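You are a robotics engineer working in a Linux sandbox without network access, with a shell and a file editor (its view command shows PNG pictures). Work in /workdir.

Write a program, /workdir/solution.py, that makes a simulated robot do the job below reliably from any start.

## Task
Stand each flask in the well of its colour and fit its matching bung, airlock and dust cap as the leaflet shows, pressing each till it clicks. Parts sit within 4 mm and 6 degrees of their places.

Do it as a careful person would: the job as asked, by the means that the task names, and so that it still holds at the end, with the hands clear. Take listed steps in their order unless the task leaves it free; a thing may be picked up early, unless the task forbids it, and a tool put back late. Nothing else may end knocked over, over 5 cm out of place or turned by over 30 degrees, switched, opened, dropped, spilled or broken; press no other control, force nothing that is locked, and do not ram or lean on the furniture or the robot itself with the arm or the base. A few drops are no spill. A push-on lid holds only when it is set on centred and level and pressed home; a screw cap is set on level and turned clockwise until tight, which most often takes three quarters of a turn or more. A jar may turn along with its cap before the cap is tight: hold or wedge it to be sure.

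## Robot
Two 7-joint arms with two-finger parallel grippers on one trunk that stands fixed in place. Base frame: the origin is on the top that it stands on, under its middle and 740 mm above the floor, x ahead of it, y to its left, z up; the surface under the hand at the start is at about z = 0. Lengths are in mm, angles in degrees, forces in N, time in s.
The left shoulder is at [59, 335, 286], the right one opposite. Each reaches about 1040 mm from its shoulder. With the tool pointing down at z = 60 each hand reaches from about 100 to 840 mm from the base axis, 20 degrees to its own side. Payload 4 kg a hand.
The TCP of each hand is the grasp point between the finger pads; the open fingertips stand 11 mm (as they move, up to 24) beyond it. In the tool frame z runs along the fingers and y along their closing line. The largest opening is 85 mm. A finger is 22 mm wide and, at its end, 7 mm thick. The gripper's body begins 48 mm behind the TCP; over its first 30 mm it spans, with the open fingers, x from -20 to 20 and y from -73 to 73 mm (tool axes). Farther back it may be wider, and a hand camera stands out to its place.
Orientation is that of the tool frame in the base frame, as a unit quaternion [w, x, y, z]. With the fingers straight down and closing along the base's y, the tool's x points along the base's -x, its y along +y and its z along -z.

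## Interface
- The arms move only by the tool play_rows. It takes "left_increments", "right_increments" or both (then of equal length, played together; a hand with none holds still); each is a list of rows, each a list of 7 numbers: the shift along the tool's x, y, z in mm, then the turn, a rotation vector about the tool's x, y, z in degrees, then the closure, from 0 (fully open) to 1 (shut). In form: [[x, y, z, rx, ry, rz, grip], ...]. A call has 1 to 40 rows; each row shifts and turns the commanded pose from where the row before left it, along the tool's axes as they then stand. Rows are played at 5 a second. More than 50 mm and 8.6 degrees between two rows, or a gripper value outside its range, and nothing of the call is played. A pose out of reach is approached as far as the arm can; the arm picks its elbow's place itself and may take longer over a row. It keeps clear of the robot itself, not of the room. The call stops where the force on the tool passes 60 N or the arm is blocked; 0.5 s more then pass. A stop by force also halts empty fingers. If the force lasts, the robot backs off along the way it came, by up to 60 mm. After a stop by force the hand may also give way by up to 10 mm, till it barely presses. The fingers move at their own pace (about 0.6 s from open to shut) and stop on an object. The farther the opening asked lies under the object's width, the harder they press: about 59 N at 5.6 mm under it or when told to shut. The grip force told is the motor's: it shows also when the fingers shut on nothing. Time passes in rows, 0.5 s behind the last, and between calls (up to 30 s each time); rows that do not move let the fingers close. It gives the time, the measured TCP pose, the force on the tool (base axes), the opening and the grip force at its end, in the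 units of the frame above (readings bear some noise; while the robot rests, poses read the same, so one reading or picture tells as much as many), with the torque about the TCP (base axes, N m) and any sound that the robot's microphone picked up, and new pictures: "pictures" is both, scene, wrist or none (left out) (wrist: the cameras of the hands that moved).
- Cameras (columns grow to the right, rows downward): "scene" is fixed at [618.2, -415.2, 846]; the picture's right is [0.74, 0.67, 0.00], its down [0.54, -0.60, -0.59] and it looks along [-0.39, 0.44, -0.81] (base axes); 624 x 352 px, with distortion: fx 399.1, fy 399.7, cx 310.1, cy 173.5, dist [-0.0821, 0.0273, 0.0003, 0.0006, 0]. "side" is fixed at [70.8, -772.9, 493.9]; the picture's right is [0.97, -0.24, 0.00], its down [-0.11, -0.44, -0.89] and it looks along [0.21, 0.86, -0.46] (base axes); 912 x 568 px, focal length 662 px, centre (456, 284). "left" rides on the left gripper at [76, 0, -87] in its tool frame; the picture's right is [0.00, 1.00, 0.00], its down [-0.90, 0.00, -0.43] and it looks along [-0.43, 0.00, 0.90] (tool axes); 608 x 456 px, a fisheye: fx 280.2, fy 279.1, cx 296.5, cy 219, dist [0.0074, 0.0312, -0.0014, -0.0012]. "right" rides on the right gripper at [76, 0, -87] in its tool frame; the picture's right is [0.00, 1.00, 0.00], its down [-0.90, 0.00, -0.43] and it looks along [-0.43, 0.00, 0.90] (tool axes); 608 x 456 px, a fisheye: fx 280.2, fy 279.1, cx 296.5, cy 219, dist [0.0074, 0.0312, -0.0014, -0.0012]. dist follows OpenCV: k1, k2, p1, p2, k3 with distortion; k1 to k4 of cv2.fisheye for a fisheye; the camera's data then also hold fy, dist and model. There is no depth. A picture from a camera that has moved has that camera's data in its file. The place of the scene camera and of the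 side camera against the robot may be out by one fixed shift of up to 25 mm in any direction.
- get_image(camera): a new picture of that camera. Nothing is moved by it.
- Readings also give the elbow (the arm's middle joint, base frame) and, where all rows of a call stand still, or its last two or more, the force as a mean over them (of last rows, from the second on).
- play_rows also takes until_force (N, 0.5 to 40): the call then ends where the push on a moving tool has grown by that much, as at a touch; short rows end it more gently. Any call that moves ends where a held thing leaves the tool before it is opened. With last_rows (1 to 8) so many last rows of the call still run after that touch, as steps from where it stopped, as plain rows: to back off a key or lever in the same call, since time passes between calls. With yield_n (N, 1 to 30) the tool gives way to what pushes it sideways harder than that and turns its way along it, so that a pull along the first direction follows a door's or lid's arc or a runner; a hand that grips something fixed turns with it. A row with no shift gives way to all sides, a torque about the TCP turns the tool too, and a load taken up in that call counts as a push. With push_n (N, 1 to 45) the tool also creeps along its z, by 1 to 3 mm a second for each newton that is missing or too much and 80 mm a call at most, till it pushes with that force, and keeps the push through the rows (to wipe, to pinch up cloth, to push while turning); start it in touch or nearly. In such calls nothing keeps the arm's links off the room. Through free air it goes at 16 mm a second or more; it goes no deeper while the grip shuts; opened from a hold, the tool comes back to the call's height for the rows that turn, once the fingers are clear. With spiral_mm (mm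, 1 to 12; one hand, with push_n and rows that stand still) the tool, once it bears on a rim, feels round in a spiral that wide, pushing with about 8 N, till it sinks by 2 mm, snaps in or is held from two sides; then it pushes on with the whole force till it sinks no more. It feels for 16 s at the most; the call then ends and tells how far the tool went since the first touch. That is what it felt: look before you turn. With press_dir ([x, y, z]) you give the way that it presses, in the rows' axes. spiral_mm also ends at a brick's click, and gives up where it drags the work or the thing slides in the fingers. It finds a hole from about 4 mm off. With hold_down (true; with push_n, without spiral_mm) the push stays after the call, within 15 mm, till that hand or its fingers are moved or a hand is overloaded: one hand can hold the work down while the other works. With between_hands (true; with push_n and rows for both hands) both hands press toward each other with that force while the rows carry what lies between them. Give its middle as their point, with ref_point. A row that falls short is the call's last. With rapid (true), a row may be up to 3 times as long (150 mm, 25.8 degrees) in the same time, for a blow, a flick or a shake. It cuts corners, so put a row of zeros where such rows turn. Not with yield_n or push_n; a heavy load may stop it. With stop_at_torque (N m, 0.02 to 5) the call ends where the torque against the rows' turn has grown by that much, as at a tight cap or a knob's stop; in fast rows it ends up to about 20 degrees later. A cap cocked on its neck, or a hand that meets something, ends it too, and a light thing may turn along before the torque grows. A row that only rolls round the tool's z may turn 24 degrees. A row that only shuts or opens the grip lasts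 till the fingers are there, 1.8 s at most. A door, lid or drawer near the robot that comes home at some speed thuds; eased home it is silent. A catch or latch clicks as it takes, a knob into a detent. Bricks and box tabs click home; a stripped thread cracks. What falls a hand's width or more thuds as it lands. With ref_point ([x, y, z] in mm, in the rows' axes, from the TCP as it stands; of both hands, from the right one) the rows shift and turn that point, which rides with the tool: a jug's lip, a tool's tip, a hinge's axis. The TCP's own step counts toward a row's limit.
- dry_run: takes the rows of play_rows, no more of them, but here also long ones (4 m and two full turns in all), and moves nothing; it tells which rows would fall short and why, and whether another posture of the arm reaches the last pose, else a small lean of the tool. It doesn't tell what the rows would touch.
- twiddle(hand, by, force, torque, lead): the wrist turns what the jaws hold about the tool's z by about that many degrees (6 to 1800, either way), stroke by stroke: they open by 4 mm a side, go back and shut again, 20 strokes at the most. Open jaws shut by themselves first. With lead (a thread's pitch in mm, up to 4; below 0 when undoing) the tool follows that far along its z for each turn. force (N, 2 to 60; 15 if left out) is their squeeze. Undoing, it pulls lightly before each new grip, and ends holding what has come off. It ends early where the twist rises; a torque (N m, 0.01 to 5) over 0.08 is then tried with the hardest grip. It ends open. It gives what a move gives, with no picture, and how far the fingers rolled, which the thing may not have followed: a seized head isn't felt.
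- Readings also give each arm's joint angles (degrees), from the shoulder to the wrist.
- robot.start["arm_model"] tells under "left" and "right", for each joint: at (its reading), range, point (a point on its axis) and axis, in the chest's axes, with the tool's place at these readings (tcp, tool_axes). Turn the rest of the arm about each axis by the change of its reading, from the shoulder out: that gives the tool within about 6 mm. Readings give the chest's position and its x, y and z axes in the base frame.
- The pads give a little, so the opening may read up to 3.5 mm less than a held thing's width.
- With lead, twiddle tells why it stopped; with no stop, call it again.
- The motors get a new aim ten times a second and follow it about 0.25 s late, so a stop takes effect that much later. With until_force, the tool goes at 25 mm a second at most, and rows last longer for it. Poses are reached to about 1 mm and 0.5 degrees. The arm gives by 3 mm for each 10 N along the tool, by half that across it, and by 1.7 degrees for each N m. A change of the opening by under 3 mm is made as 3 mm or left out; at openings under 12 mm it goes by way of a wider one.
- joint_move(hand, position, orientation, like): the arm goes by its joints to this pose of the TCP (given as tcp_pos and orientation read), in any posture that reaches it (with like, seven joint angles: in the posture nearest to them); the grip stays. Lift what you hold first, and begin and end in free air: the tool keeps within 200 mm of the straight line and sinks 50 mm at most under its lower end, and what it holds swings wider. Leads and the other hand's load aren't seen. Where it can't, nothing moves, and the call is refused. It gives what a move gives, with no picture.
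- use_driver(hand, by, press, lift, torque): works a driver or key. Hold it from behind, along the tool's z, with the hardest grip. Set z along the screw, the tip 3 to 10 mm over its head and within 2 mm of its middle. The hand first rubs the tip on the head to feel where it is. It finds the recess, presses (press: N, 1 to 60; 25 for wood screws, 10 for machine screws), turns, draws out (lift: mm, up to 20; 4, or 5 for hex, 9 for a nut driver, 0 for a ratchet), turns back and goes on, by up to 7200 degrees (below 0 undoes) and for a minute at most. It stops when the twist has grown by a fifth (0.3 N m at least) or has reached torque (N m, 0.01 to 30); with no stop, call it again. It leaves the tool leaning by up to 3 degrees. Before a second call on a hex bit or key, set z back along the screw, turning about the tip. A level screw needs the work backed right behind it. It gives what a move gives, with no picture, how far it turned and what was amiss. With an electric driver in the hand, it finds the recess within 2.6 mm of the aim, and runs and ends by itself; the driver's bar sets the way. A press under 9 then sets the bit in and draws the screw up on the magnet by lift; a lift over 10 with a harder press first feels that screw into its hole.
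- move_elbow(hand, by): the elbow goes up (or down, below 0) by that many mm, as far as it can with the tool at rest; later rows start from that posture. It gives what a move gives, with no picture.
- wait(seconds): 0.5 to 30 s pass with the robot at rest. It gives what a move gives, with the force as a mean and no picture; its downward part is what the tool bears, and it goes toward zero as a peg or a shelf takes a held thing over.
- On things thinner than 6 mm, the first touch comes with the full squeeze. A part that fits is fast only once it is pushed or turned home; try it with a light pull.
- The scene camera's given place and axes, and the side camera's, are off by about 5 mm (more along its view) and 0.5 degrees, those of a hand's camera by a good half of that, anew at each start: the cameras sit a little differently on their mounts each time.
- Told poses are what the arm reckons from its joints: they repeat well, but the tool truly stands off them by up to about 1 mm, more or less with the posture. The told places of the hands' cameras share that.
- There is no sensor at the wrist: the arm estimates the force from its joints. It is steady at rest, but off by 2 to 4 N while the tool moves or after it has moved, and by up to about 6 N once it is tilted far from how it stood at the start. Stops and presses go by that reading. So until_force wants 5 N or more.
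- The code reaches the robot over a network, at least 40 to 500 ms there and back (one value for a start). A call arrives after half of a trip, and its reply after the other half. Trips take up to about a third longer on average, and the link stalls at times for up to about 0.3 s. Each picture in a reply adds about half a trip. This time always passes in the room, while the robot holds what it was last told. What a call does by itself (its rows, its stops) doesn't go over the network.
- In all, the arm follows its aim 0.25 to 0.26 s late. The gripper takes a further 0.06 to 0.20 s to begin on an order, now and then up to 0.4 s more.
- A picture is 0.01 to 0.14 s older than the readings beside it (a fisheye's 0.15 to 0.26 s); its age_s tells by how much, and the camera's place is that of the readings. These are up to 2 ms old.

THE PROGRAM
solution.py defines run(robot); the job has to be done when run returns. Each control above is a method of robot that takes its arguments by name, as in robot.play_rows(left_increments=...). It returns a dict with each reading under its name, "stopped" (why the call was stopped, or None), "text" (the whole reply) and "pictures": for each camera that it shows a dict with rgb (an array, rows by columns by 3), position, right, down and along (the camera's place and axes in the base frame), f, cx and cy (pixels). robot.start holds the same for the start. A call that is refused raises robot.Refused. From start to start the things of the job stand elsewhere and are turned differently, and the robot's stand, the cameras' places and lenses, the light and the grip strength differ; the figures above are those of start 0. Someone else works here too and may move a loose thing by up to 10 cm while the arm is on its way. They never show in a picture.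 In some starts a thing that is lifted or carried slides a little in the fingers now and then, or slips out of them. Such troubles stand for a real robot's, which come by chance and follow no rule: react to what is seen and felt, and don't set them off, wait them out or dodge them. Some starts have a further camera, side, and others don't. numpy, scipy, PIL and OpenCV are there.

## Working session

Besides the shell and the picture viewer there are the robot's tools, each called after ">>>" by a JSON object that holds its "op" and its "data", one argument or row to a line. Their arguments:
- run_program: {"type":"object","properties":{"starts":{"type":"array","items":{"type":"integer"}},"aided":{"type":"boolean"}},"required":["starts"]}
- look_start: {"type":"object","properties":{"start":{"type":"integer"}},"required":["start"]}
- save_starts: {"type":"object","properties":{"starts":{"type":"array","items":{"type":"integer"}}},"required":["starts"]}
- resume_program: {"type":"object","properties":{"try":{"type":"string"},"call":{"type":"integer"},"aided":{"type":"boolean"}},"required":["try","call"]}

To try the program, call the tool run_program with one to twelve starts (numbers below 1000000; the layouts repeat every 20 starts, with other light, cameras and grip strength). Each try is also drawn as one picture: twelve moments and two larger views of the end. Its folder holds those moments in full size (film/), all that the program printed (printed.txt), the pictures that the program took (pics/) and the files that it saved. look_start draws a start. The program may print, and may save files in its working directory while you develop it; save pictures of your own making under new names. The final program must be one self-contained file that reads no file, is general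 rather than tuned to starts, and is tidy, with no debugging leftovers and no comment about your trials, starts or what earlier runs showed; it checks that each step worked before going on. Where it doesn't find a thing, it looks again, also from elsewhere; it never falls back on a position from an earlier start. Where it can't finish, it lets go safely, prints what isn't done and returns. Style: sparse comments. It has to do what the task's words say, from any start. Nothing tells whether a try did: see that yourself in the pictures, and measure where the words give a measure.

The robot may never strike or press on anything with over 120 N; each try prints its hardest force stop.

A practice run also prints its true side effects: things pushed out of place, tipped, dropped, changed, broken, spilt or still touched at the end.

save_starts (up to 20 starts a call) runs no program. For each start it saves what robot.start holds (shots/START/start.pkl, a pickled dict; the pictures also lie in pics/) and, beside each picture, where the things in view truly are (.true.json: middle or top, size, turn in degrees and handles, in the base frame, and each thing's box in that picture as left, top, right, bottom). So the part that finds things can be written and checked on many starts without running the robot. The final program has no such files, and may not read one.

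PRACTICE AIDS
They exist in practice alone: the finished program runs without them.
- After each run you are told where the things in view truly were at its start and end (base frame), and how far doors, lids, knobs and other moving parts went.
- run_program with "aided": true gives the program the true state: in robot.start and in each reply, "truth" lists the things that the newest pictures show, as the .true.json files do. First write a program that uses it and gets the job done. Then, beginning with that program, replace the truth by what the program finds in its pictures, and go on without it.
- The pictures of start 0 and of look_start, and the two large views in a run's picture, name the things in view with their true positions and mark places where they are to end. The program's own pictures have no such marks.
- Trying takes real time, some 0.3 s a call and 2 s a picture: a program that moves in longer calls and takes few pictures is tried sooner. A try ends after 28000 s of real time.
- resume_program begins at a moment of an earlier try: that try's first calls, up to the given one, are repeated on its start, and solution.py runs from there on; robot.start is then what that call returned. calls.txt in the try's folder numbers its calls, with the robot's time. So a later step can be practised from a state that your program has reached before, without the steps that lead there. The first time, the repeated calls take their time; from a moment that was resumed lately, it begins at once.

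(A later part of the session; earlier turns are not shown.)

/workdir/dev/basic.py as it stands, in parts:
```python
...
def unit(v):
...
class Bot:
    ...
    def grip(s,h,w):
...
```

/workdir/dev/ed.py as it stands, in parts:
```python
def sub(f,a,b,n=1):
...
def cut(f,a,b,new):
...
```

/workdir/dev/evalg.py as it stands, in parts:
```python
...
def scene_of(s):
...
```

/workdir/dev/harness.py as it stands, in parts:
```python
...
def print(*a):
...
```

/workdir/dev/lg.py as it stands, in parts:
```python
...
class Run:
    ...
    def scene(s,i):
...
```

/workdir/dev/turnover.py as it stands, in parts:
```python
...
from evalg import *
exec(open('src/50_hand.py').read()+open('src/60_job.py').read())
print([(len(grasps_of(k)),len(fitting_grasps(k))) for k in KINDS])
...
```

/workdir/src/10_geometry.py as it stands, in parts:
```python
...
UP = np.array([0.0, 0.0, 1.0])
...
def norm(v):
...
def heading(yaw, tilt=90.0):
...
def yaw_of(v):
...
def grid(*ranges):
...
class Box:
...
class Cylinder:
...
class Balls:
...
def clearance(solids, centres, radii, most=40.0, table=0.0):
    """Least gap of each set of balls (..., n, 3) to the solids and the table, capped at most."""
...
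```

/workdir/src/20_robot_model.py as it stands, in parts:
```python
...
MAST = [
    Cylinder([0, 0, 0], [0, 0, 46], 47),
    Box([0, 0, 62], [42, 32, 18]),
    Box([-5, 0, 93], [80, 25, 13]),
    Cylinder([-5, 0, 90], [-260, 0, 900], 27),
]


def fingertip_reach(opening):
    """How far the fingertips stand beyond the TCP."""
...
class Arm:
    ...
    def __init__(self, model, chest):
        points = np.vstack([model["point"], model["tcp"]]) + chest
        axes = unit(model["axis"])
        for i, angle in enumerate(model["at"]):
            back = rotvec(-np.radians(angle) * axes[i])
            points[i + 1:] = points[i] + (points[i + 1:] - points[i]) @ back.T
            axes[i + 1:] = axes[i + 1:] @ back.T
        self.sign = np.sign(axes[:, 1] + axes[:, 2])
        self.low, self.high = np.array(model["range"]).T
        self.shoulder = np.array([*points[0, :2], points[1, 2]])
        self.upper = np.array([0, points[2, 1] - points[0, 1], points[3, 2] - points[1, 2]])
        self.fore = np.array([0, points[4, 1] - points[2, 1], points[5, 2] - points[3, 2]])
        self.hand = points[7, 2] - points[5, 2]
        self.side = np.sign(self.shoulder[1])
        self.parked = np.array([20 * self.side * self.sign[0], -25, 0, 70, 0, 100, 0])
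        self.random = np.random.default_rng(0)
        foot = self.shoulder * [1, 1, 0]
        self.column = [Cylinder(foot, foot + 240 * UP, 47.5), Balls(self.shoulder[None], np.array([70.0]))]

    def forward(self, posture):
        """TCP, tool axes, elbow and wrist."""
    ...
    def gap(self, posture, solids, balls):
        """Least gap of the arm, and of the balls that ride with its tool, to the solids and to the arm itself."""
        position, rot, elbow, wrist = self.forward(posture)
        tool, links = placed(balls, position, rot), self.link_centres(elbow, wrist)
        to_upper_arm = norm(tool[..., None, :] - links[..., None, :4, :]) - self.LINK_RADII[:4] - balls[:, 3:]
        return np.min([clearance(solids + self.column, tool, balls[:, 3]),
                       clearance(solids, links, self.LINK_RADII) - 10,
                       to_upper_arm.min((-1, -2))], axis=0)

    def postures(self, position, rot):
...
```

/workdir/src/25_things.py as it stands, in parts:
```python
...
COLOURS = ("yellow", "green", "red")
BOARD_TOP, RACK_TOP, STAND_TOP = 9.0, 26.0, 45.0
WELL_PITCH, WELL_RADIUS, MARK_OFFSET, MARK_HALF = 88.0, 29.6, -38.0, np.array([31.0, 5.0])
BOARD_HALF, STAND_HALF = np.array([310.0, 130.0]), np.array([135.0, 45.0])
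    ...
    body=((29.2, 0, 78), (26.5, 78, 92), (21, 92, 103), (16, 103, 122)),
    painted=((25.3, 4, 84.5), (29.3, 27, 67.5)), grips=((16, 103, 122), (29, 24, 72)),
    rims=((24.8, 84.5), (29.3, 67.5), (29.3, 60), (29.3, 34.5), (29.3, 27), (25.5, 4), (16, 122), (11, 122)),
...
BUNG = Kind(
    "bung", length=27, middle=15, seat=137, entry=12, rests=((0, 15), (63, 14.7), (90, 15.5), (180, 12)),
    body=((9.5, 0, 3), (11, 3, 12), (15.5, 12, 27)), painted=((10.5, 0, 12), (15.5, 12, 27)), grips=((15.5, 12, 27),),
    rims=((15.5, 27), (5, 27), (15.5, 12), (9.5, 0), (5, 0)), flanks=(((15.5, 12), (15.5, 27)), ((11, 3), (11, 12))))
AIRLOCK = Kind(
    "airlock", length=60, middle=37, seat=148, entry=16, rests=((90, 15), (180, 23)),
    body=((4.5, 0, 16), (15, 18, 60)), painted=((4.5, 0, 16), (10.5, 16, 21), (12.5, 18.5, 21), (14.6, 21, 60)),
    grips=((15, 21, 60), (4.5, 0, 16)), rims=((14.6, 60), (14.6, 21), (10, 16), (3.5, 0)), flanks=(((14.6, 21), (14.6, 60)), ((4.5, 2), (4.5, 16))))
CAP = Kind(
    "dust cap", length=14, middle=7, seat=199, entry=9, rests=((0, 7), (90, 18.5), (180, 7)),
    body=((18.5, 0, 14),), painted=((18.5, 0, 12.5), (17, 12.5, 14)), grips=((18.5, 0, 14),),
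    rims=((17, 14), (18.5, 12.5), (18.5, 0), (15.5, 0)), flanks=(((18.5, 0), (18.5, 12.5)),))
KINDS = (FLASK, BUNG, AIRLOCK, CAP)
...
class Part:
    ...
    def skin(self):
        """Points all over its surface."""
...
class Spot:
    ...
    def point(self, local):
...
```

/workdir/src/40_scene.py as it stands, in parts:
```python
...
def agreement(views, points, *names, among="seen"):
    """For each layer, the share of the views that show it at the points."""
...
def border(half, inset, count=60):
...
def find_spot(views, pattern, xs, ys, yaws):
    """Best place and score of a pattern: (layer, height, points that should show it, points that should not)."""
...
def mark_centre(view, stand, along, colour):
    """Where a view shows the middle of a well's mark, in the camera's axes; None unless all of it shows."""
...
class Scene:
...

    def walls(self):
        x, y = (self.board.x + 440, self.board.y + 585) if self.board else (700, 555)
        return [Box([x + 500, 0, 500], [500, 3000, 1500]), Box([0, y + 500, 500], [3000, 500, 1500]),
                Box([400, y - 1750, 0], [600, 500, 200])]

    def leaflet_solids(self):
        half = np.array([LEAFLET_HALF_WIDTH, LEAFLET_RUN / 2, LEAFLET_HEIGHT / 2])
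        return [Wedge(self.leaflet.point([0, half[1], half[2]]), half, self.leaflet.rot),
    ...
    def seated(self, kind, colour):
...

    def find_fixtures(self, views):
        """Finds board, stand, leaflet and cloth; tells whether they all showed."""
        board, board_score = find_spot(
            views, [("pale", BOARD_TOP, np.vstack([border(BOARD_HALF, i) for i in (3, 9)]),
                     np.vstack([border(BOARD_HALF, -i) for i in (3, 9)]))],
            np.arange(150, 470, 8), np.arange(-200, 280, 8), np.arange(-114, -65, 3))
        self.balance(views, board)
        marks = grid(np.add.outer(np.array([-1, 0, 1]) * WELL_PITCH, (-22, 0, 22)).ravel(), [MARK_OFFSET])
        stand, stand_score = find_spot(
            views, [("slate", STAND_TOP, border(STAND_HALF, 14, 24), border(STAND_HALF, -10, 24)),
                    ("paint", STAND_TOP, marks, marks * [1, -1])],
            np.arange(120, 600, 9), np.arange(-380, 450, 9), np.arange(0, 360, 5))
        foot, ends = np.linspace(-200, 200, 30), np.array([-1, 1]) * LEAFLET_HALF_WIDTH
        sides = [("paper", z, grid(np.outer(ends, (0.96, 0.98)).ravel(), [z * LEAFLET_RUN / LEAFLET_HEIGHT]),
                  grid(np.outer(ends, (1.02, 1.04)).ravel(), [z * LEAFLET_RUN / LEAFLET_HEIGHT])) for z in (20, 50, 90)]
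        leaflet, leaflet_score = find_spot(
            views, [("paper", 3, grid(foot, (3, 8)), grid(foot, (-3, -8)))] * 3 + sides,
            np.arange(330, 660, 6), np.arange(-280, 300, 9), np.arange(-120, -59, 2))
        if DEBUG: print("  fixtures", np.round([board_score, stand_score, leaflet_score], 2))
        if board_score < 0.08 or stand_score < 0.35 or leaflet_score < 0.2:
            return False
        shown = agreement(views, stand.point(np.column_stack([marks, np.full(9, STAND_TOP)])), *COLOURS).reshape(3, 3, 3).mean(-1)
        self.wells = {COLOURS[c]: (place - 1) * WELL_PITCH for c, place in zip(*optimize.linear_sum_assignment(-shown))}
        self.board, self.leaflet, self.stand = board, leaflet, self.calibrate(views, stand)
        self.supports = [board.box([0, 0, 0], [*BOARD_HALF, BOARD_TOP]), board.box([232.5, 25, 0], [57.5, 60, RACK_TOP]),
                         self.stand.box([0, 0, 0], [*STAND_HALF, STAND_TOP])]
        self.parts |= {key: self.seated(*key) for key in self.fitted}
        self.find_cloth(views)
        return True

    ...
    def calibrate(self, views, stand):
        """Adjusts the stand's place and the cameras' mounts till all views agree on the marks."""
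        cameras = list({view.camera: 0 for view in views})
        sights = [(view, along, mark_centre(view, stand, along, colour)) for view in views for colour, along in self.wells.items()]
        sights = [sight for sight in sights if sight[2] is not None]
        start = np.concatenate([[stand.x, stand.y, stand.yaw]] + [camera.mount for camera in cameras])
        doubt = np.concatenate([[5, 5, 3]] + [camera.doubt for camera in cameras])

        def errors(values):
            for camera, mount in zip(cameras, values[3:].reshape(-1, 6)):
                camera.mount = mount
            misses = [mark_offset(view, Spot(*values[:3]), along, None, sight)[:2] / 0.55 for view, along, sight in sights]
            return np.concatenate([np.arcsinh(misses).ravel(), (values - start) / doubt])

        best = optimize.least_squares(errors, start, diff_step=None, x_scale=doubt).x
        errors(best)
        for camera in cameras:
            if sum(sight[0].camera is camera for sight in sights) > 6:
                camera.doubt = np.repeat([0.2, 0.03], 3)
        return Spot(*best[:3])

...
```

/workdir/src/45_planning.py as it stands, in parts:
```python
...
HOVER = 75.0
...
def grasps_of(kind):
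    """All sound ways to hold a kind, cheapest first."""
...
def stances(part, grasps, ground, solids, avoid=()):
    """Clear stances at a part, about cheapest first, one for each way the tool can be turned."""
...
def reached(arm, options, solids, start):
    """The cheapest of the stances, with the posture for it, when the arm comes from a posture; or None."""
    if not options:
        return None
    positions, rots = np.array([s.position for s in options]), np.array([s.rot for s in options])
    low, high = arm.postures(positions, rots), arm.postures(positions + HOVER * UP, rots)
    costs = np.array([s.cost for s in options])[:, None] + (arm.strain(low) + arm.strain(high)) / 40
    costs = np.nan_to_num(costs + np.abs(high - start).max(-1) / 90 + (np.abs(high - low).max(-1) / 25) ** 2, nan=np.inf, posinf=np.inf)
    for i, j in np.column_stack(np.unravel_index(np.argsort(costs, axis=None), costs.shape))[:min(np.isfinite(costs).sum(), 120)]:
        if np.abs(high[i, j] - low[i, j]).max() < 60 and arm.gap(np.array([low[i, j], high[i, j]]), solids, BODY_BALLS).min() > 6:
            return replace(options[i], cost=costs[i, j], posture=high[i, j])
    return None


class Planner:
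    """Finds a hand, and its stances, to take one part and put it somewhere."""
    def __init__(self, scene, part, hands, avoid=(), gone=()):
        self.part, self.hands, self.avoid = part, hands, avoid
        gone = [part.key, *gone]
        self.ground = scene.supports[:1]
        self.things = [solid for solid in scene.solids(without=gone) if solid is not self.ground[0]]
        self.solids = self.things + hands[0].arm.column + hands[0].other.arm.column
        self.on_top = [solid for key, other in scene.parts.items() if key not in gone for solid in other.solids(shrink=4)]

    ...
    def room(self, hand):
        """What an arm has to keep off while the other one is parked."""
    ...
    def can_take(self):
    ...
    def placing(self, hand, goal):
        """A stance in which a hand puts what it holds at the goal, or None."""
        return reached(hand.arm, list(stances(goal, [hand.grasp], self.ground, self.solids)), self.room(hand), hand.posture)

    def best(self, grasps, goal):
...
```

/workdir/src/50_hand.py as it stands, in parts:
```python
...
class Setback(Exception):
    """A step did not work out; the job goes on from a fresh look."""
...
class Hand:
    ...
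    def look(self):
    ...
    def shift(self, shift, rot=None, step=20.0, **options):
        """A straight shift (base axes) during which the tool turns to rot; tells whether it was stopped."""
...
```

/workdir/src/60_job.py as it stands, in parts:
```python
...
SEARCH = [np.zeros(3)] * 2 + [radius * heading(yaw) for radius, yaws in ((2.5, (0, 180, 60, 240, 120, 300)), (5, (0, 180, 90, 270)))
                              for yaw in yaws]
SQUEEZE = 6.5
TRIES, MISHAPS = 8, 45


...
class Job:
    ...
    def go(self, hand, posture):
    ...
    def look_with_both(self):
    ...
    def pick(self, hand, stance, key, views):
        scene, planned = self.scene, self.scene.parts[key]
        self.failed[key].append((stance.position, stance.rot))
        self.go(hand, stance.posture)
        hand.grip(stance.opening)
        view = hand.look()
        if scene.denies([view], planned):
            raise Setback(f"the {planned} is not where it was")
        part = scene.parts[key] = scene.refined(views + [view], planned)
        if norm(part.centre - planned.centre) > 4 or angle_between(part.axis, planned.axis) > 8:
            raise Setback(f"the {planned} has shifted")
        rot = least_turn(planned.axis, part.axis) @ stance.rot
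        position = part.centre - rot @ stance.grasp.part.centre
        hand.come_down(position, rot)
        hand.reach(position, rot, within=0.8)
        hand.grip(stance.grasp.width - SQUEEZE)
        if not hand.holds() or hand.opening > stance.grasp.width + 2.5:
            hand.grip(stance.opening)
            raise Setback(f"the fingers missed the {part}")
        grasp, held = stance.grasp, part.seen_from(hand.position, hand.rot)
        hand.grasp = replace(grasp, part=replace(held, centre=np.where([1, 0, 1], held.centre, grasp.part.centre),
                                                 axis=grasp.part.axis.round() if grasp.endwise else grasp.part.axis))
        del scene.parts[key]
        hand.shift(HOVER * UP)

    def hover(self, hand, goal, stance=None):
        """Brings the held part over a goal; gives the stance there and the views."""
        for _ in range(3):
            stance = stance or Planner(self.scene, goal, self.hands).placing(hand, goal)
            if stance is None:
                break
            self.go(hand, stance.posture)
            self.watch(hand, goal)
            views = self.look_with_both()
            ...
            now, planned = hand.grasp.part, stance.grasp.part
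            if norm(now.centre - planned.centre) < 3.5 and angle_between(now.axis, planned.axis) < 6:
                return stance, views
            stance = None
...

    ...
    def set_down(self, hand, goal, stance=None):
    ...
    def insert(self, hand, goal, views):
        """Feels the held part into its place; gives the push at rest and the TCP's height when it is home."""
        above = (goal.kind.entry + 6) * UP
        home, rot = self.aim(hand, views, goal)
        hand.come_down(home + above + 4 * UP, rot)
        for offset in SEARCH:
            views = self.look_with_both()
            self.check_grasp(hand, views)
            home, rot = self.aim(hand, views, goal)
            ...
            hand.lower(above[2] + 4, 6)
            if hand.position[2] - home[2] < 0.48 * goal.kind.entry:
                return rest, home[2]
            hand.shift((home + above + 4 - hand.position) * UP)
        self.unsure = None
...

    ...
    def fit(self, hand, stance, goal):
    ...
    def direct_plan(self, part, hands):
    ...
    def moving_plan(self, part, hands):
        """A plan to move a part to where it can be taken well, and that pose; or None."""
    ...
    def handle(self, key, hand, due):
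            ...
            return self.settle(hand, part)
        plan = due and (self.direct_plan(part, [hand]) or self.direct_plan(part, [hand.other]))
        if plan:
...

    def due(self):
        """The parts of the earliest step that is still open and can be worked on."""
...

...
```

View /workdir/a.png

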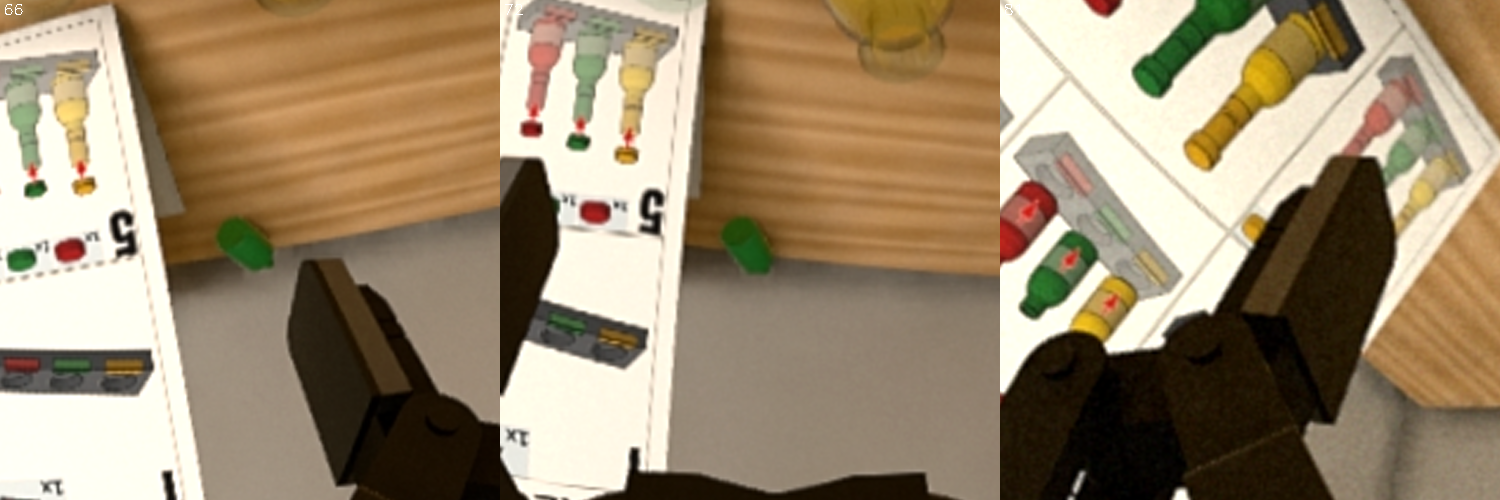

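View /workdir/start0/pics/000_side.png

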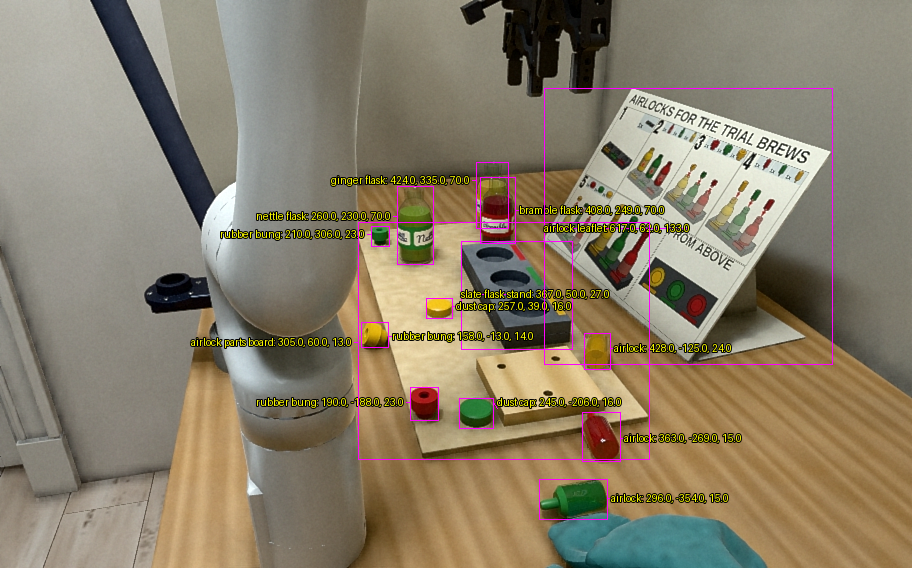

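```bash
cd /workdir && cp -r src /tmp/src_026 && python3 - <<'E'
import sys; sys.path.insert(0,'dev')
from ed import *
f='src/40_scene.py'
sub(f,'''    def walls(self):
        x, y = (self.board.x + 440, self.board.y + 585) if self.board else (700, 555)
        return [Box([x + 500, 0, 500], [500, 3000, 1500]), Box([0, y + 500, 500], [3000, 500, 1500]),
                Box([400, y - 1750, 0], [600, 500, 200])]
''','''    def walls(self):
        """The ends of the table, with a margin that is given up as far as a part is seen to lie in it."""
        corner = np.array([self.board.x + 440, self.board.y + 585] if self.board else [700, 555])
        x, y = np.minimum(np.vstack([corner] + [part.skin()[:, :2] for part in self.parts.values()]).max(0), corner + 20)
        return [Box([x + 500, 0, 500], [500, 3000, 1500]), Box([0, y + 500, 500], [3000, 500, 1500]),
                Box([400, corner[1] - 1750, 0], [600, 500, 200])]
''')
cut(f,'''        marks = grid(np.add.outer''','''        foot, ends =''','''        stand, wells, stand_score = self.find_stand(views)
''')
sub(f,'''        shown = agreement(views, stand.point(np.column_stack([marks, np.full(9, STAND_TOP)])), *COLOURS).reshape(3, 3, 3).mean(-1)
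        self.wells = {COLOURS[c]: (place - 1) * WELL_PITCH for c, place in zip(*optimize.linear_sum_assignment(-shown))}
        self.board, self.leaflet, self.stand = board, leaflet, self.calibrate(views, stand)
''','''        self.board, self.leaflet, self.wells = board, leaflet, wells
        self.stand = self.calibrate(views, stand)
''')
sub(f,'''    def find_fixtures(self''','''    def find_stand(self, views):
        """The stand, the place of each colour's well on it, and a score. A known stand whose marks show where they were is kept."""
        def mark(along):
            return grid(along + np.array([-22, 0, 22]), [MARK_OFFSET])

        def shown(stand, along):
            return agreement(views, stand.point(np.column_stack([mark(along), np.full(3, STAND_TOP)])), *COLOURS).mean(1)

        if self.stand is not None and len({along for _, along, _ in self.sights(views, self.stand)}) > 1:
            return self.stand, self.wells, 1.0
        places = np.array([-1, 0, 1]) * WELL_PITCH
        marks = {colour: mark(along) for colour, along in self.wells.items()} or {"paint": np.vstack([mark(along) for along in places])}
        stand, score = find_spot(
            views, [("slate", STAND_TOP, border(STAND_HALF, 14, 24), border(STAND_HALF, -10, 24))]
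            + [(layer, STAND_TOP, points, points * [1, -1]) for layer, points in marks.items()],
            np.arange(120, 600, 9), np.arange(-380, 450, 9), np.arange(0, 360, 5))
        order = optimize.linear_sum_assignment([-shown(stand, along) for along in places])[1]
        return stand, self.wells or {COLOURS[colour]: along for colour, along in zip(order, places)}, score

    def sights(self, views, stand):
        """Where the views show whole marks near their reckoned places."""
        sights = [(view, along, mark_centre(view, stand, along, colour)) for view in views for colour, along in self.wells.items()]
        return [sight for sight in sights if sight[2] is not None]

    def find_fixtures(self''')
sub(f,'''        cameras = list({view.camera: 0 for view in views})
        sights = [(view, along, mark_centre(view, stand, along, colour)) for view in views for colour, along in self.wells.items()]
        sights = [sight for sight in sights if sight[2] is not None]
''','''        cameras, sights = list({view.camera: 0 for view in views}), self.sights(views, stand)
''')
f='src/20_robot_model.py'
sub(f,'''    Cylinder([-5, 0, 90], [-260, 0, 900], 27),
]
''','''    Cylinder([-5, 0, 90], [-260, 0, 900], 27),
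    Cylinder([-60, 0, 580], [-60, 0, 1100], 120),
]
MAST_BERTH = 34.0   # the robot keeps its links this much farther from the mast
''')
sub(f,'''                       clearance(solids, links, self.LINK_RADII) - 10,
''','''                       clearance(solids, links, self.LINK_RADII) - 10,
                       clearance(MAST[:-1], links, self.LINK_RADII + MAST_BERTH, table=-np.inf),
''')
f='src/25_things.py'
sub(f,'(29, 24, 72)),','(29, 6, 72)),')
f='src/45_planning.py'
sub(f,'''    costs = np.nan_to_num(costs + np.abs(high - start)''','''    swing = norm(arm.forward((high + start) / 2)[0] - (positions[:, None] + HOVER * UP + arm.forward(start)[0]) / 2)
    costs = np.nan_to_num(costs + swing / 60 + np.abs(high - start)''')
sub(f,'''        self.solids = self.things + hands[0].arm.column + hands[0].other.arm.column
''','''        self.solids = self.things + hands[0].arm.trunk(6) + hands[0].other.arm.trunk(6)
''')
sub(f,'''        return reached(hand.arm, list(stances(goal, [hand.grasp], self.ground, self.solids)), self.room(hand), hand.posture)
''','''        grasp = hand.grasp if hand.grasp.endwise else replace(hand.grasp, part=replace(
            hand.grasp.part, centre=hand.grasp.part.centre * [1, 0, 1], axis=unit(hand.grasp.part.axis * [1, 0, 1])))
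        return reached(hand.arm, list(stances(goal, [grasp], self.ground, self.solids)), self.room(hand), hand.posture)
''')
f='src/20_robot_model.py'
sub(f,'''        foot = self.shoulder * [1, 1, 0]
        self.column = [Cylinder(foot, foot + 240 * UP, 47.5), Balls(self.shoulder[None], np.array([70.0]))]
''','''        self.column = self.trunk(0)

    def trunk(self, margin):
        foot = self.shoulder * [1, 1, 0]
        return [Cylinder(foot, foot + 240 * UP, 47.5 + margin), Balls(self.shoulder[None], np.array([70.0 + margin]))]
''')
f='src/60_job.py'
sub(f,'''        self.go(hand, stance.posture)
        hand.grip(stance.opening)
        view = hand.look()''','''        hand.grip(stance.opening)
        self.go(hand, stance.posture)
        view = hand.look()''')
sub(f,'''            if norm(now.centre - planned.centre) < 3.5 and''','''            if norm((now.centre - planned.centre)[::2]) < 3.5 and''')
sub(f,'''        for offset in SEARCH:
            views = self.look_with_both()
''','''        offsets, touches = list(SEARCH), []
        while offsets:
            offset, views = offsets.pop(0), self.look_with_both()
''')
sub(f,'''            if hand.position[2] - home[2] < 0.48 * goal.kind.entry:
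                return rest, home[2]
            hand.shift(''','''            touches.append((hand.position[2] - home[2], offset))
            rim = np.clip(max(height for height, _ in touches), entry, entry + 4.5)
            if touches[-1][0] < rim - 0.52 * entry:
                return rest, home[2]
            offsets[:0] = [offset for height, offset in touches if height < rim - 0.52 * entry][:1]
            touches = [touch for touch in touches if touch[0] >= rim - 0.52 * entry]
            hand.shift(''')
sub(f,'''        above = (goal.kind.entry + 6) * UP
''','''        entry = goal.kind.entry
        above = (entry + 6) * UP
''')
sub(f,'''        """Feels the held part into its place; gives the push at rest and the TCP's height when it is home."""''',
 '''        """Feels round till the held part sinks well under the rim; gives the push at rest and the TCP's height when it is home."""''')
cut(f,'''        plan = due and (self.direct_plan''','''    def due(self)''','''        direct = (self.direct_plan(part, [hand]) or self.direct_plan(part, [hand.other])) if due else None
        moving = self.moving_plan(part, self.hands) if direct is None or direct[1].cost > AWKWARD else None
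        if moving and (direct is None or moving[0][1].cost < direct[1].cost - 5):
            (hand, take, place), berth = moving
            self.pick(hand, take, key, views)
            self.set_down(hand, berth, place)
        elif direct:
            hand, take, place = direct
            self.pick(hand, take, key, views)
            self.fit(hand, place, self.scene.seated(*key))
        else:
            raise Setback(f"there is no way to take the {part}")

''')
sub(f,'''SQUEEZE = 6.5
''','''SQUEEZE = 6.5
AWKWARD = 22.0   # cost of a grasp beyond which moving the part first is considered
''')
E
cat > dev/wall.py <<'E'
import sys; sys.path.insert(0,'dev')
from evalg import *
rnd=np.random.default_rng(1)
for kind in (AIRLOCK,BUNG,CAP):
  res=collections.Counter()
  for n in range(16):
    S=scene_of(int(rnd.choice([20,22,25,26,31])))
    for k in KINDS[:KINDS.index(kind)]:
        for c in COLOURS: S.parts[k,c]=S.seated(k,c); S.fitted.add((k,c))
    tilt,h=[r for r in kind.rests if 0<r[0]<180][0]
    p=Part(kind,'yellow',h*UP,heading(rnd.uniform(0,360),tilt)); m=p.skin().max(0)
    if n%4: y=rnd.choice([-1,1])*rnd.uniform(290,480)+S.leaflet.y; y=min(y,S.board.y+560); c=[S.board.x+460-m[0],y,h]
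    else: c=[rnd.uniform(150,650),S.board.y+605-m[1],h]
    p=S.parts[p.key]=replace(p,centre=np.array(c))
    t=time.time(); P=Planner(S,p,H); r='ok' if P.can_take() else 'NONE'; res[r]+=1
    if r=='NONE': print(kind.name,p.centre.round(),round(yaw_of(p.axis)),len(list(stances(p,grasps_of(kind),P.ground,P.solids))),'%.1f'%(time.time()-t))
  print(kind.name,dict(res),flush=True)
E
(OMP_NUM_THREADS=1 timeout 550 python3 dev/wall.py > /tmp/w.txt 2>&1 &) ; OMP_NUM_THREADS=1 timeout 550 python3 dev/evalg.py 2>&1 | cut -c1-185 > /tmp/g.txt; grep -c . /tmp/g.txt; grep -B0 "NONE\|==\|flask" /tmp/g.txt | tr '\n' '|' | sed 's/|==/ ==/g; s/|/\n/g'; cat /tmp/w.txt
```

```text
268
== 20
   yellow flask    [424 334  54] t0 l w32 slant 0 con 13.0 open+8/8 tilt 0/0 cost 6.7 10.1 9.6 q [ -1  14   0 109   0  57 -26] [ 50  26   0  86   0  68 -50] 0.5s
   green flask     [259 229  54] t0 l w32 slant 0 con 13.0 open+8/8 tilt 0/0 cost 6.7 13.0 8.9 q [ 27  -5   0 130   0  55  -3] [ 42  19   0  98   0  63 -27] 0.4s
--
   green airlock   [ 303 -356   15] t90 NONE buried=False 0.6s
--
   green airlock   [ 303 -356   15] t90 NONE buried=False 0.6s
-- == 21
   red flask       [486 212  47] t51 l w58 slant -45 con 31.0 open+8/8 tilt 13/45 cost 7.6 13.6 11.7 q [  27   36   30   97  -31   63 -150] [ 24  43   0  91 -52  64 -53] 1.6s
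   green flask     [212 191  54] t0 r w32 slant 0 con 13.0 open+8/8 tilt 0/0 cost 6.7 13.1 8.7 q [ 65  37 -15  73   9  71  73] [46 26  0 87  0 67 89] 0.5s
   yellow flask    [319 275  54] t0 l w32 slant 0 con 13.0 open+8/8 tilt 0/0 cost 6.7 11.8 8.9 q [ 12   1   0 124   0  55 -52] [ 38  15   0 104   0  62 -38] 0.3s
-- == 22
   green flask     [326 265  54] t0 l w32 slant 0 con 13.0 open+8/8 tilt 0/0 cost 6.7 11.6 9.0 q [ 13   2   0 123   0  55  44] [ 45  17   0 101   0  62  75] 0.4s
   yellow flask    [220 309  54] t0 r w32 slant 0 con 13.0 open+8/8 tilt 0/0 cost 6.7 15.8 9.6 q [ 72  56 -15  35  12  90 -28] [ 59  16   0 102   0  62 -14] 0.6s
-- == 23
   green flask     [102 247  28] t92 NONE buried=False 1.3s
   red flask       [390 199  53] t0 l w32 slant 0 con 13.0 open+8/8 tilt 0/0 cost 6.7 10.4 9.1 q [ 22  13   0 111   0  57 -46] [ 56  29   0  82   0  69 -26] 0.3s
   green flask     [102 247  28] t92 NONE buried=False 1.3s
   yellow flask    [288 315  54] t0 l w32 slant 0 con 13.0 open+8/8 tilt 0/0 cost 6.7 12.6 9.1 q [  4  -4   0 129   0  55  46] [ 40  12   0 107   0  61  80] 0.4s
   green flask     [102 247  28] t92 NONE buried=False 1.3s
--
   green airlock   [ 410 -226   24] t90 NONE buried=False 1.3s
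--
   green airlock   [ 410 -226   24] t90 NONE buried=False 1.3s
-- == 24
   green flask     [192 346  54] t0 r w32 slant 0 con 13.0 open+8/8 tilt 0/0 cost 6.7 18.9 9.9 q [ 76  66 -30  15  28 101 -33] [ 58  23   0  92   0  65 -58] 1.2s
   red flask       [322 251  54] t0 l w32 slant 0 con 13.0 open+8/8 tilt 0/0 cost 6.7 11.6 9.3 q [ 17   2   0 123   0  55 -41] [ 57  21   0  95   0  64 -72] 0.4s
   yellow flask    [357 358  54] t0 l w32 slant 0 con 13.0 open+8/8 tilt 0/0 cost 6.7 10.8 9.6 q [ -6   6   0 119   0  55 -15] [ 38   5   0 116   0  59   7] 0.5s
--
   green airlock   [ 356 -213   24] t90 NONE buried=False 1.4s
   green airlock   [ 356 -213   24] t90 NONE buried=False 1.3s
-- == 25
   red flask       [498 153  44] t60 l w58 slant -45 con 31.0 open+8/8 tilt 15/45 cost 7.6 13.2 12.1 q [  9  43 -15  80   3  70 149] [ 70  51 -15  75  46  90  38] 1.3s
   green flask     [191 234  53] t0 r w32 slant 0 con 13.0 open+8/8 tilt 0/0 cost 6.7 13.8 8.9 q [ 70  42 -15  64  10  76 -89] [  50   22    0   93    0   65 -110] 0.5s
   yellow flask    [335 302  54] t0 l w32 slant 0 con 13.0 open+8/8 tilt 0/0 cost 6.7 11.4 9.0 q [  6   3   0 123   0  55  16] [ 39  12   0 107   0  61  -9] 0.3s
-- == 26
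   red flask       [337 208  54] t0 l w32 slant 0 con 13.0 open+8/8 tilt 0/0 cost 6.7 11.1 9.2 q [ 24   6   0 119   0  55 -54] [ 55  29   0  82   0  69 -85] 0.4s
   green flask     [390 306  54] t0 l w32 slant 0 con 13.0 open+8/8 tilt 0/0 cost 6.7 10.3 9.3 q [  4  10   0 114   0  56 -41] [ 49  20   0  96   0  64 -19] 0.5s
   yellow flask    [231 314  54] t0 r w32 slant 0 con 13.0 open+8/8 tilt 0/0 cost 6.7 16.0 9.1 q [ 71  58 -15  31  13  92 -37] [ 57  31   0  79   0  71 -72] 0.5s
-- == 27
   green flask     [197 215  54] t0 r w32 slant 0 con 13.0 open+8/8 tilt 0/0 cost 6.7 13.4 8.8 q [ 68  39 -15  68  10  74  86] [47 28  0 83  0 69 88] 0.7s
   yellow flask    [268 313  54] t0 l w32 slant 0 con 13.0 open+8/8 tilt 0/0 cost 6.7 13.7 10.6 q [-48  -9 -45 130  -7  56  30] [50 30  0 80  0 70 85] 0.6s
-- == 28
   red flask       [324 199  54] t0 l w32 slant 0 con 13.0 open+8/8 tilt 0/0 cost 6.7 11.2 9.2 q [ 26   5   0 120   0  55  39] [55 29  0 82  0 69 65] 0.6s
   yellow flask    [411 303  54] t0 l w32 slant 0 con 13.0 open+8/8 tilt 0/0 cost 6.7 10.2 9.0 q [  4  12   0 111   0  57 -26] [ 40  12   0 107   0  61 -55] 0.7s
   green flask     [178 298  54] t0 r w32 slant 0 con 13.0 open+8/8 tilt 0/0 cost 8.7 19.8 11.2 q [ 70  54 -30  42  24  88 -59] [ 50  23   0  92   0  65 -20] 2.2s
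   green bung      [148  15  15] t90 NONE buried=False 0.9s
--
   green bung      [148  15  15] t90 NONE buried=False 1.0s
--
   green bung      [148  15  15] t90 NONE buried=False 0.9s
-- == 29
   yellow flask    [410 442  28] t92 l w58 slant 75 con 22.5 open+8/8 tilt 17/75 cost 9.6 13.5 20.9 q [-31  30   0 111 -19  49 -45] [  68   54  -15  114 -121  -92    4] 0.7s
   red flask       [390 262  53] t0 l w32 slant 0 con 13.0 open+8/8 tilt 0/0 cost 6.7 10.3 9.2 q [ 11  10   0 114   0  56 -41] [ 51  24   0  90   0  66 -51] 0.3s
   green flask     [210 328  54] t0 r w32 slant 0 con 13.0 open+8/8 tilt 0/0 cost 6.7 16.8 9.4 q [ 71  61 -30  26  26  96 -26] [ 53  28   0  84   0  68 -68] 1.0s
-- == 30
   yellow flask    [253 384  28] t92 l w58 slant 75 con 22.5 open+8/8 tilt 23/75 cost 9.6 16.3 18.7 q [-27  23   0 128  -8  50 -53] [ -8  66 -30  83 -22  93 141] 0.9s
   red flask       [364 230  53] t0 l w32 slant 0 con 13.0 open+8/8 tilt 0/0 cost 6.7 10.7 9.3 q [ 18   8   0 116   0  55 -48] [ 56  29   0  82   0  69 -56] 0.3s
   green flask     [238   3  54] t0 l w32 slant 0 con 13.0 open+8/8 tilt 0/0 cost 6.7 11.7 8.5 q [ 61  15   0 108   0  58 -77] [ 49  20   0  96   0  64 -79] 0.3s
--
   green airlock   [ 359 -412   15] t90 NONE buried=False 0.9s
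-- == 31
   yellow flask    [341 407  54] t0 l w32 slant 0 con 13.0 open+8/8 tilt 0/0 cost 6.7 10.9 9.4 q [-16   5   0 120   0  55 -46] [ 25   6   0 115   0  59 -25] 0.4s
   red flask       [322 313  53] t0 l w32 slant 0 con 13.0 open+8/8 tilt 0/0 cost 6.7 11.8 9.4 q [  4   1   0 125   0  54 -36] [ 48  19   0  98   0  63 -48] 0.3s
   green flask     [232 359  54] t0 r w58 slant 0 con 9.5 open+8/8 tilt 0/0 cost 10.4 26.7 15.5 q [ 78  72  45   7 -44 103 -49] [  57   35    0   82    0   64 -117] 1.4s
-- == 32
   red flask       [426 202  53] t0 l w32 slant 0 con 13.0 open+8/8 tilt 0/0 cost 6.7 10.3 9.1 q [ 19  17   0 105   0  58 -27] [ 55  29   0  82   0  69 -40] 0.3s
   green flask     [225 210  54] t0 r w32 slant 0 con 13.0 open+8/8 tilt 0/0 cost 6.7 13.3 8.8 q [ 65  40 -15  67  10  74 -75] [ 50  22   0  94   0  65 -95] 0.4s
   yellow flask    [309 307  54] t0 l w32 slant 0 con 13.0 open+8/8 tilt 0/0 cost 6.7 12.1 9.1 q [  5  -1   0 126   0  55  48] [ 40  12   0 107   0  61  50] 0.3s
--
   red airlock     [ 407 -241   24] t90 NONE buried=False 2.1s
--
   red airlock     [ 407 -241   24] t90 NONE buried=False 2.0s
-- == 33
   green flask     [109 144  28] t92 r w58 slant 45 con 31.0 open+8/8 tilt 47/45 cost 7.6 18.1 12.7 q [ 86  59 -45  92  71  94  23] [  72   48    0   80   32   87 -144] 1.9s
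   red flask       [392 226  54] t0 l w32 slant 0 con 13.0 open+8/8 tilt 0/0 cost 6.7 10.3 9.2 q [ 17  12   0 112   0  56 -43] [ 55  29   0  82   0  69 -40] 0.5s
   yellow flask    [287 312  54] t0 l w32 slant 0 con 13.0 open+8/8 tilt 0/0 cost 6.7 12.6 9.1 q [  4  -4   0 129   0  55  47] [ 40  12   0 107   0  61  50] 0.5s
-- == 34
   green flask     [ 61 135  28] t92 r w58 slant 60 con 25.5 open+8/8 tilt 32/60 cost 8.6 17.5 16.2 q [ 78  59 -60  91  68  94  21] [-22  51 -45 119 -35  45 135] 1.4s
   yellow flask    [266 353  28] t92 NONE buried=False 1.2s
   red flask       [349 163  54] t0 l w32 slant 0 con 13.0 open+8/8 tilt 0/0 cost 6.7 10.7 9.2 q [ 30  10   0 114   0  56  49] [62 31  0 79  0 70 28] 0.3s
   yellow flask    [266 353  28] t92 l w58 slant 75 con 22.5 open+8/8 tilt 34/75 cost 9.9 16.3 18.0 q [-22  32   0 119 -10  63 -72] [-13  60 -30 102 -34  74 146] 1.0s
--
   green airlock   [ 205 -259   24] t90 NONE buried=False 1.6s
--
   green airlock   [ 205 -259   24] t90 NONE buried=False 1.5s
--
   green airlock   [ 205 -259   24] t90 NONE buried=False 1.3s
-- == 35
   red flask       [507 205  27] t92 l w58 slant 60 con 25.5 open+8/8 tilt 35/60 cost 8.6 14.4 14.0 q [  3  55   0  67 -18  89   0] [ 28  56   0  76 -47  91 141] 1.4s
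   green flask     [188 290  54] t0 r w32 slant 0 con 13.0 open+8/8 tilt 0/0 cost 6.7 15.9 9.2 q [ 68  53 -30  46  23  86 -56] [ 50  22   0  94   0  65 -65] 1.4s
   yellow flask    [356 305  54] t0 l w32 slant 0 con 13.0 open+8/8 tilt 0/0 cost 6.7 10.9 9.0 q [  5   5   0 120   0  55 -25] [ 40  12   0 107   0  61 -25] 0.6s
-- == 36
   red flask       [388 217  54] t0 l w32 slant 0 con 13.0 open+8/8 tilt 0/0 cost 6.7 10.5 9.2 q [ 19  12   0 112   0  56 -59] [ 54  29   0  81   0  70 -54] 0.3s
   green flask     [186 197  54] t0 r w32 slant 0 con 13.0 open+8/8 tilt 0/0 cost 6.7 13.2 8.8 q [ 68  37 -15  73   9  71 -75] [ 50  22   0  93   0  65 -80] 0.4s
   yellow flask    [188 302  54] t0 r w32 slant 0 con 13.0 open+8/8 tilt 0/0 cost 6.7 16.2 8.9 q [ 69  55 -30  41  24  88 -59] [ 57  31   0  79   0  71 -57] 1.0s
-- == 37
   red flask       [422 213  54] t0 l w32 slant 0 con 13.0 open+8/8 tilt 0/0 cost 6.7 10.3 9.1 q [ 18  16   0 106   0  58 -41] [ 54  29   0  82   0  69 -69] 0.4s
   green flask     [211 275  54] t0 r w32 slant 0 con 13.0 open+8/8 tilt 0/0 cost 6.7 14.7 9.2 q [ 70  49 -15  50  11  83 -77] [ 50  23   0  92   0  65 -65] 0.8s
   yellow flask    [214 183  54] t0 r w32 slant 0 con 13.0 open+8/8 tilt 0/0 cost 6.7 13.0 8.5 q [ 65  36 -15  75   9  71  -4] [ 56  32   0  77   0  71 -11] 0.3s
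--
   yellow airlock  [ 386 -142   24] t90 NONE buried=False 1.6s
-- == 38
   green flask     [124  80  27] t92 r w58 slant -60 con 25.0 open+8/8 tilt 35/60 cost 8.8 18.0 15.9 q [  69   58  -60   99   66   94 -141] [ 67  49 -30 113  76  87  17] 2.1s
   yellow flask    [396 384  28] t92 NONE buried=False 1.3s
   red flask       [360 210  54] t0 l w32 slant 0 con 13.0 open+8/8 tilt 0/0 cost 6.7 10.7 9.2 q [ 22   9   0 116   0  56 -35] [ 55  29   0  82   0  69 -25] 0.5s
   yellow flask    [396 384  28] t92 l w58 slant 75 con 22.5 open+8/8 tilt 17/75 cost 9.6 13.6 17.6 q [-24  27   0 117 -21  46 -45] [-16  62 -30  95 -29  81 143] 1.2s
-- == 39
   red flask       [403 324  54] t0 l w32 slant 0 con 13.0 open+8/8 tilt 0/0 cost 6.7 10.2 9.3 q [  1  11   0 113   0  56 -27] [ 46  18   0  99   0  63 -46] 0.5s
   yellow flask    [254 416  54] t0 l w32 slant 0 con 13.0 open+8/8 tilt 0/0 cost 6.7 13.3 10.0 q [-58  -6 -30 130  -4  55 -37] [ 23   6   0 115   0  59 -23] 0.7s
   green flask     [223 240  54] t0 r w32 slant 0 con 13.0 open+8/8 tilt 0/0 cost 6.7 13.9 8.5 q [ 67  44 -15  60  11  78  45] [58 34  0 74  0 73 47] 1.3s
airlock [222. 595.  15.] -18 0 3.1
airlock {'NONE': 1, 'ok': 15}
bung [ 746. -313.   15.] -65 0 2.5
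bung [747. 379.  15.] 69 0 2.3
bung [386. 698.  15.] -44 0 2.6
bung [746. 379.  15.] -59 0 2.5
bung [ 749. -317.   15.] -130 0 2.5
bung [391. 696.  15.] 54 1 2.7
bung [746. 454.  15.] -38 1 2.8
bung [ 746. -363.   15.] -62 0 3.2
bung [ 746. -249.   15.] -61 0 2.6
bung [746. 414.  15.] 59 0 2.3
bung [ 750. -271.   15.] -111 0 2.8
bung {'ok': 5, 'NONE': 11}
dust cap [750. 446.  18.] 152 0 2.7
dust cap [ 747. -365.   18.] 137 0 2.9
dust cap [751. 463.  18.] 155 1 2.3
dust cap [360. 597.  18.] 135 0 3.0
dust cap [749. 517.  18.] -145 0 2.4
dust cap {'ok': 11, 'NONE': 5}
```

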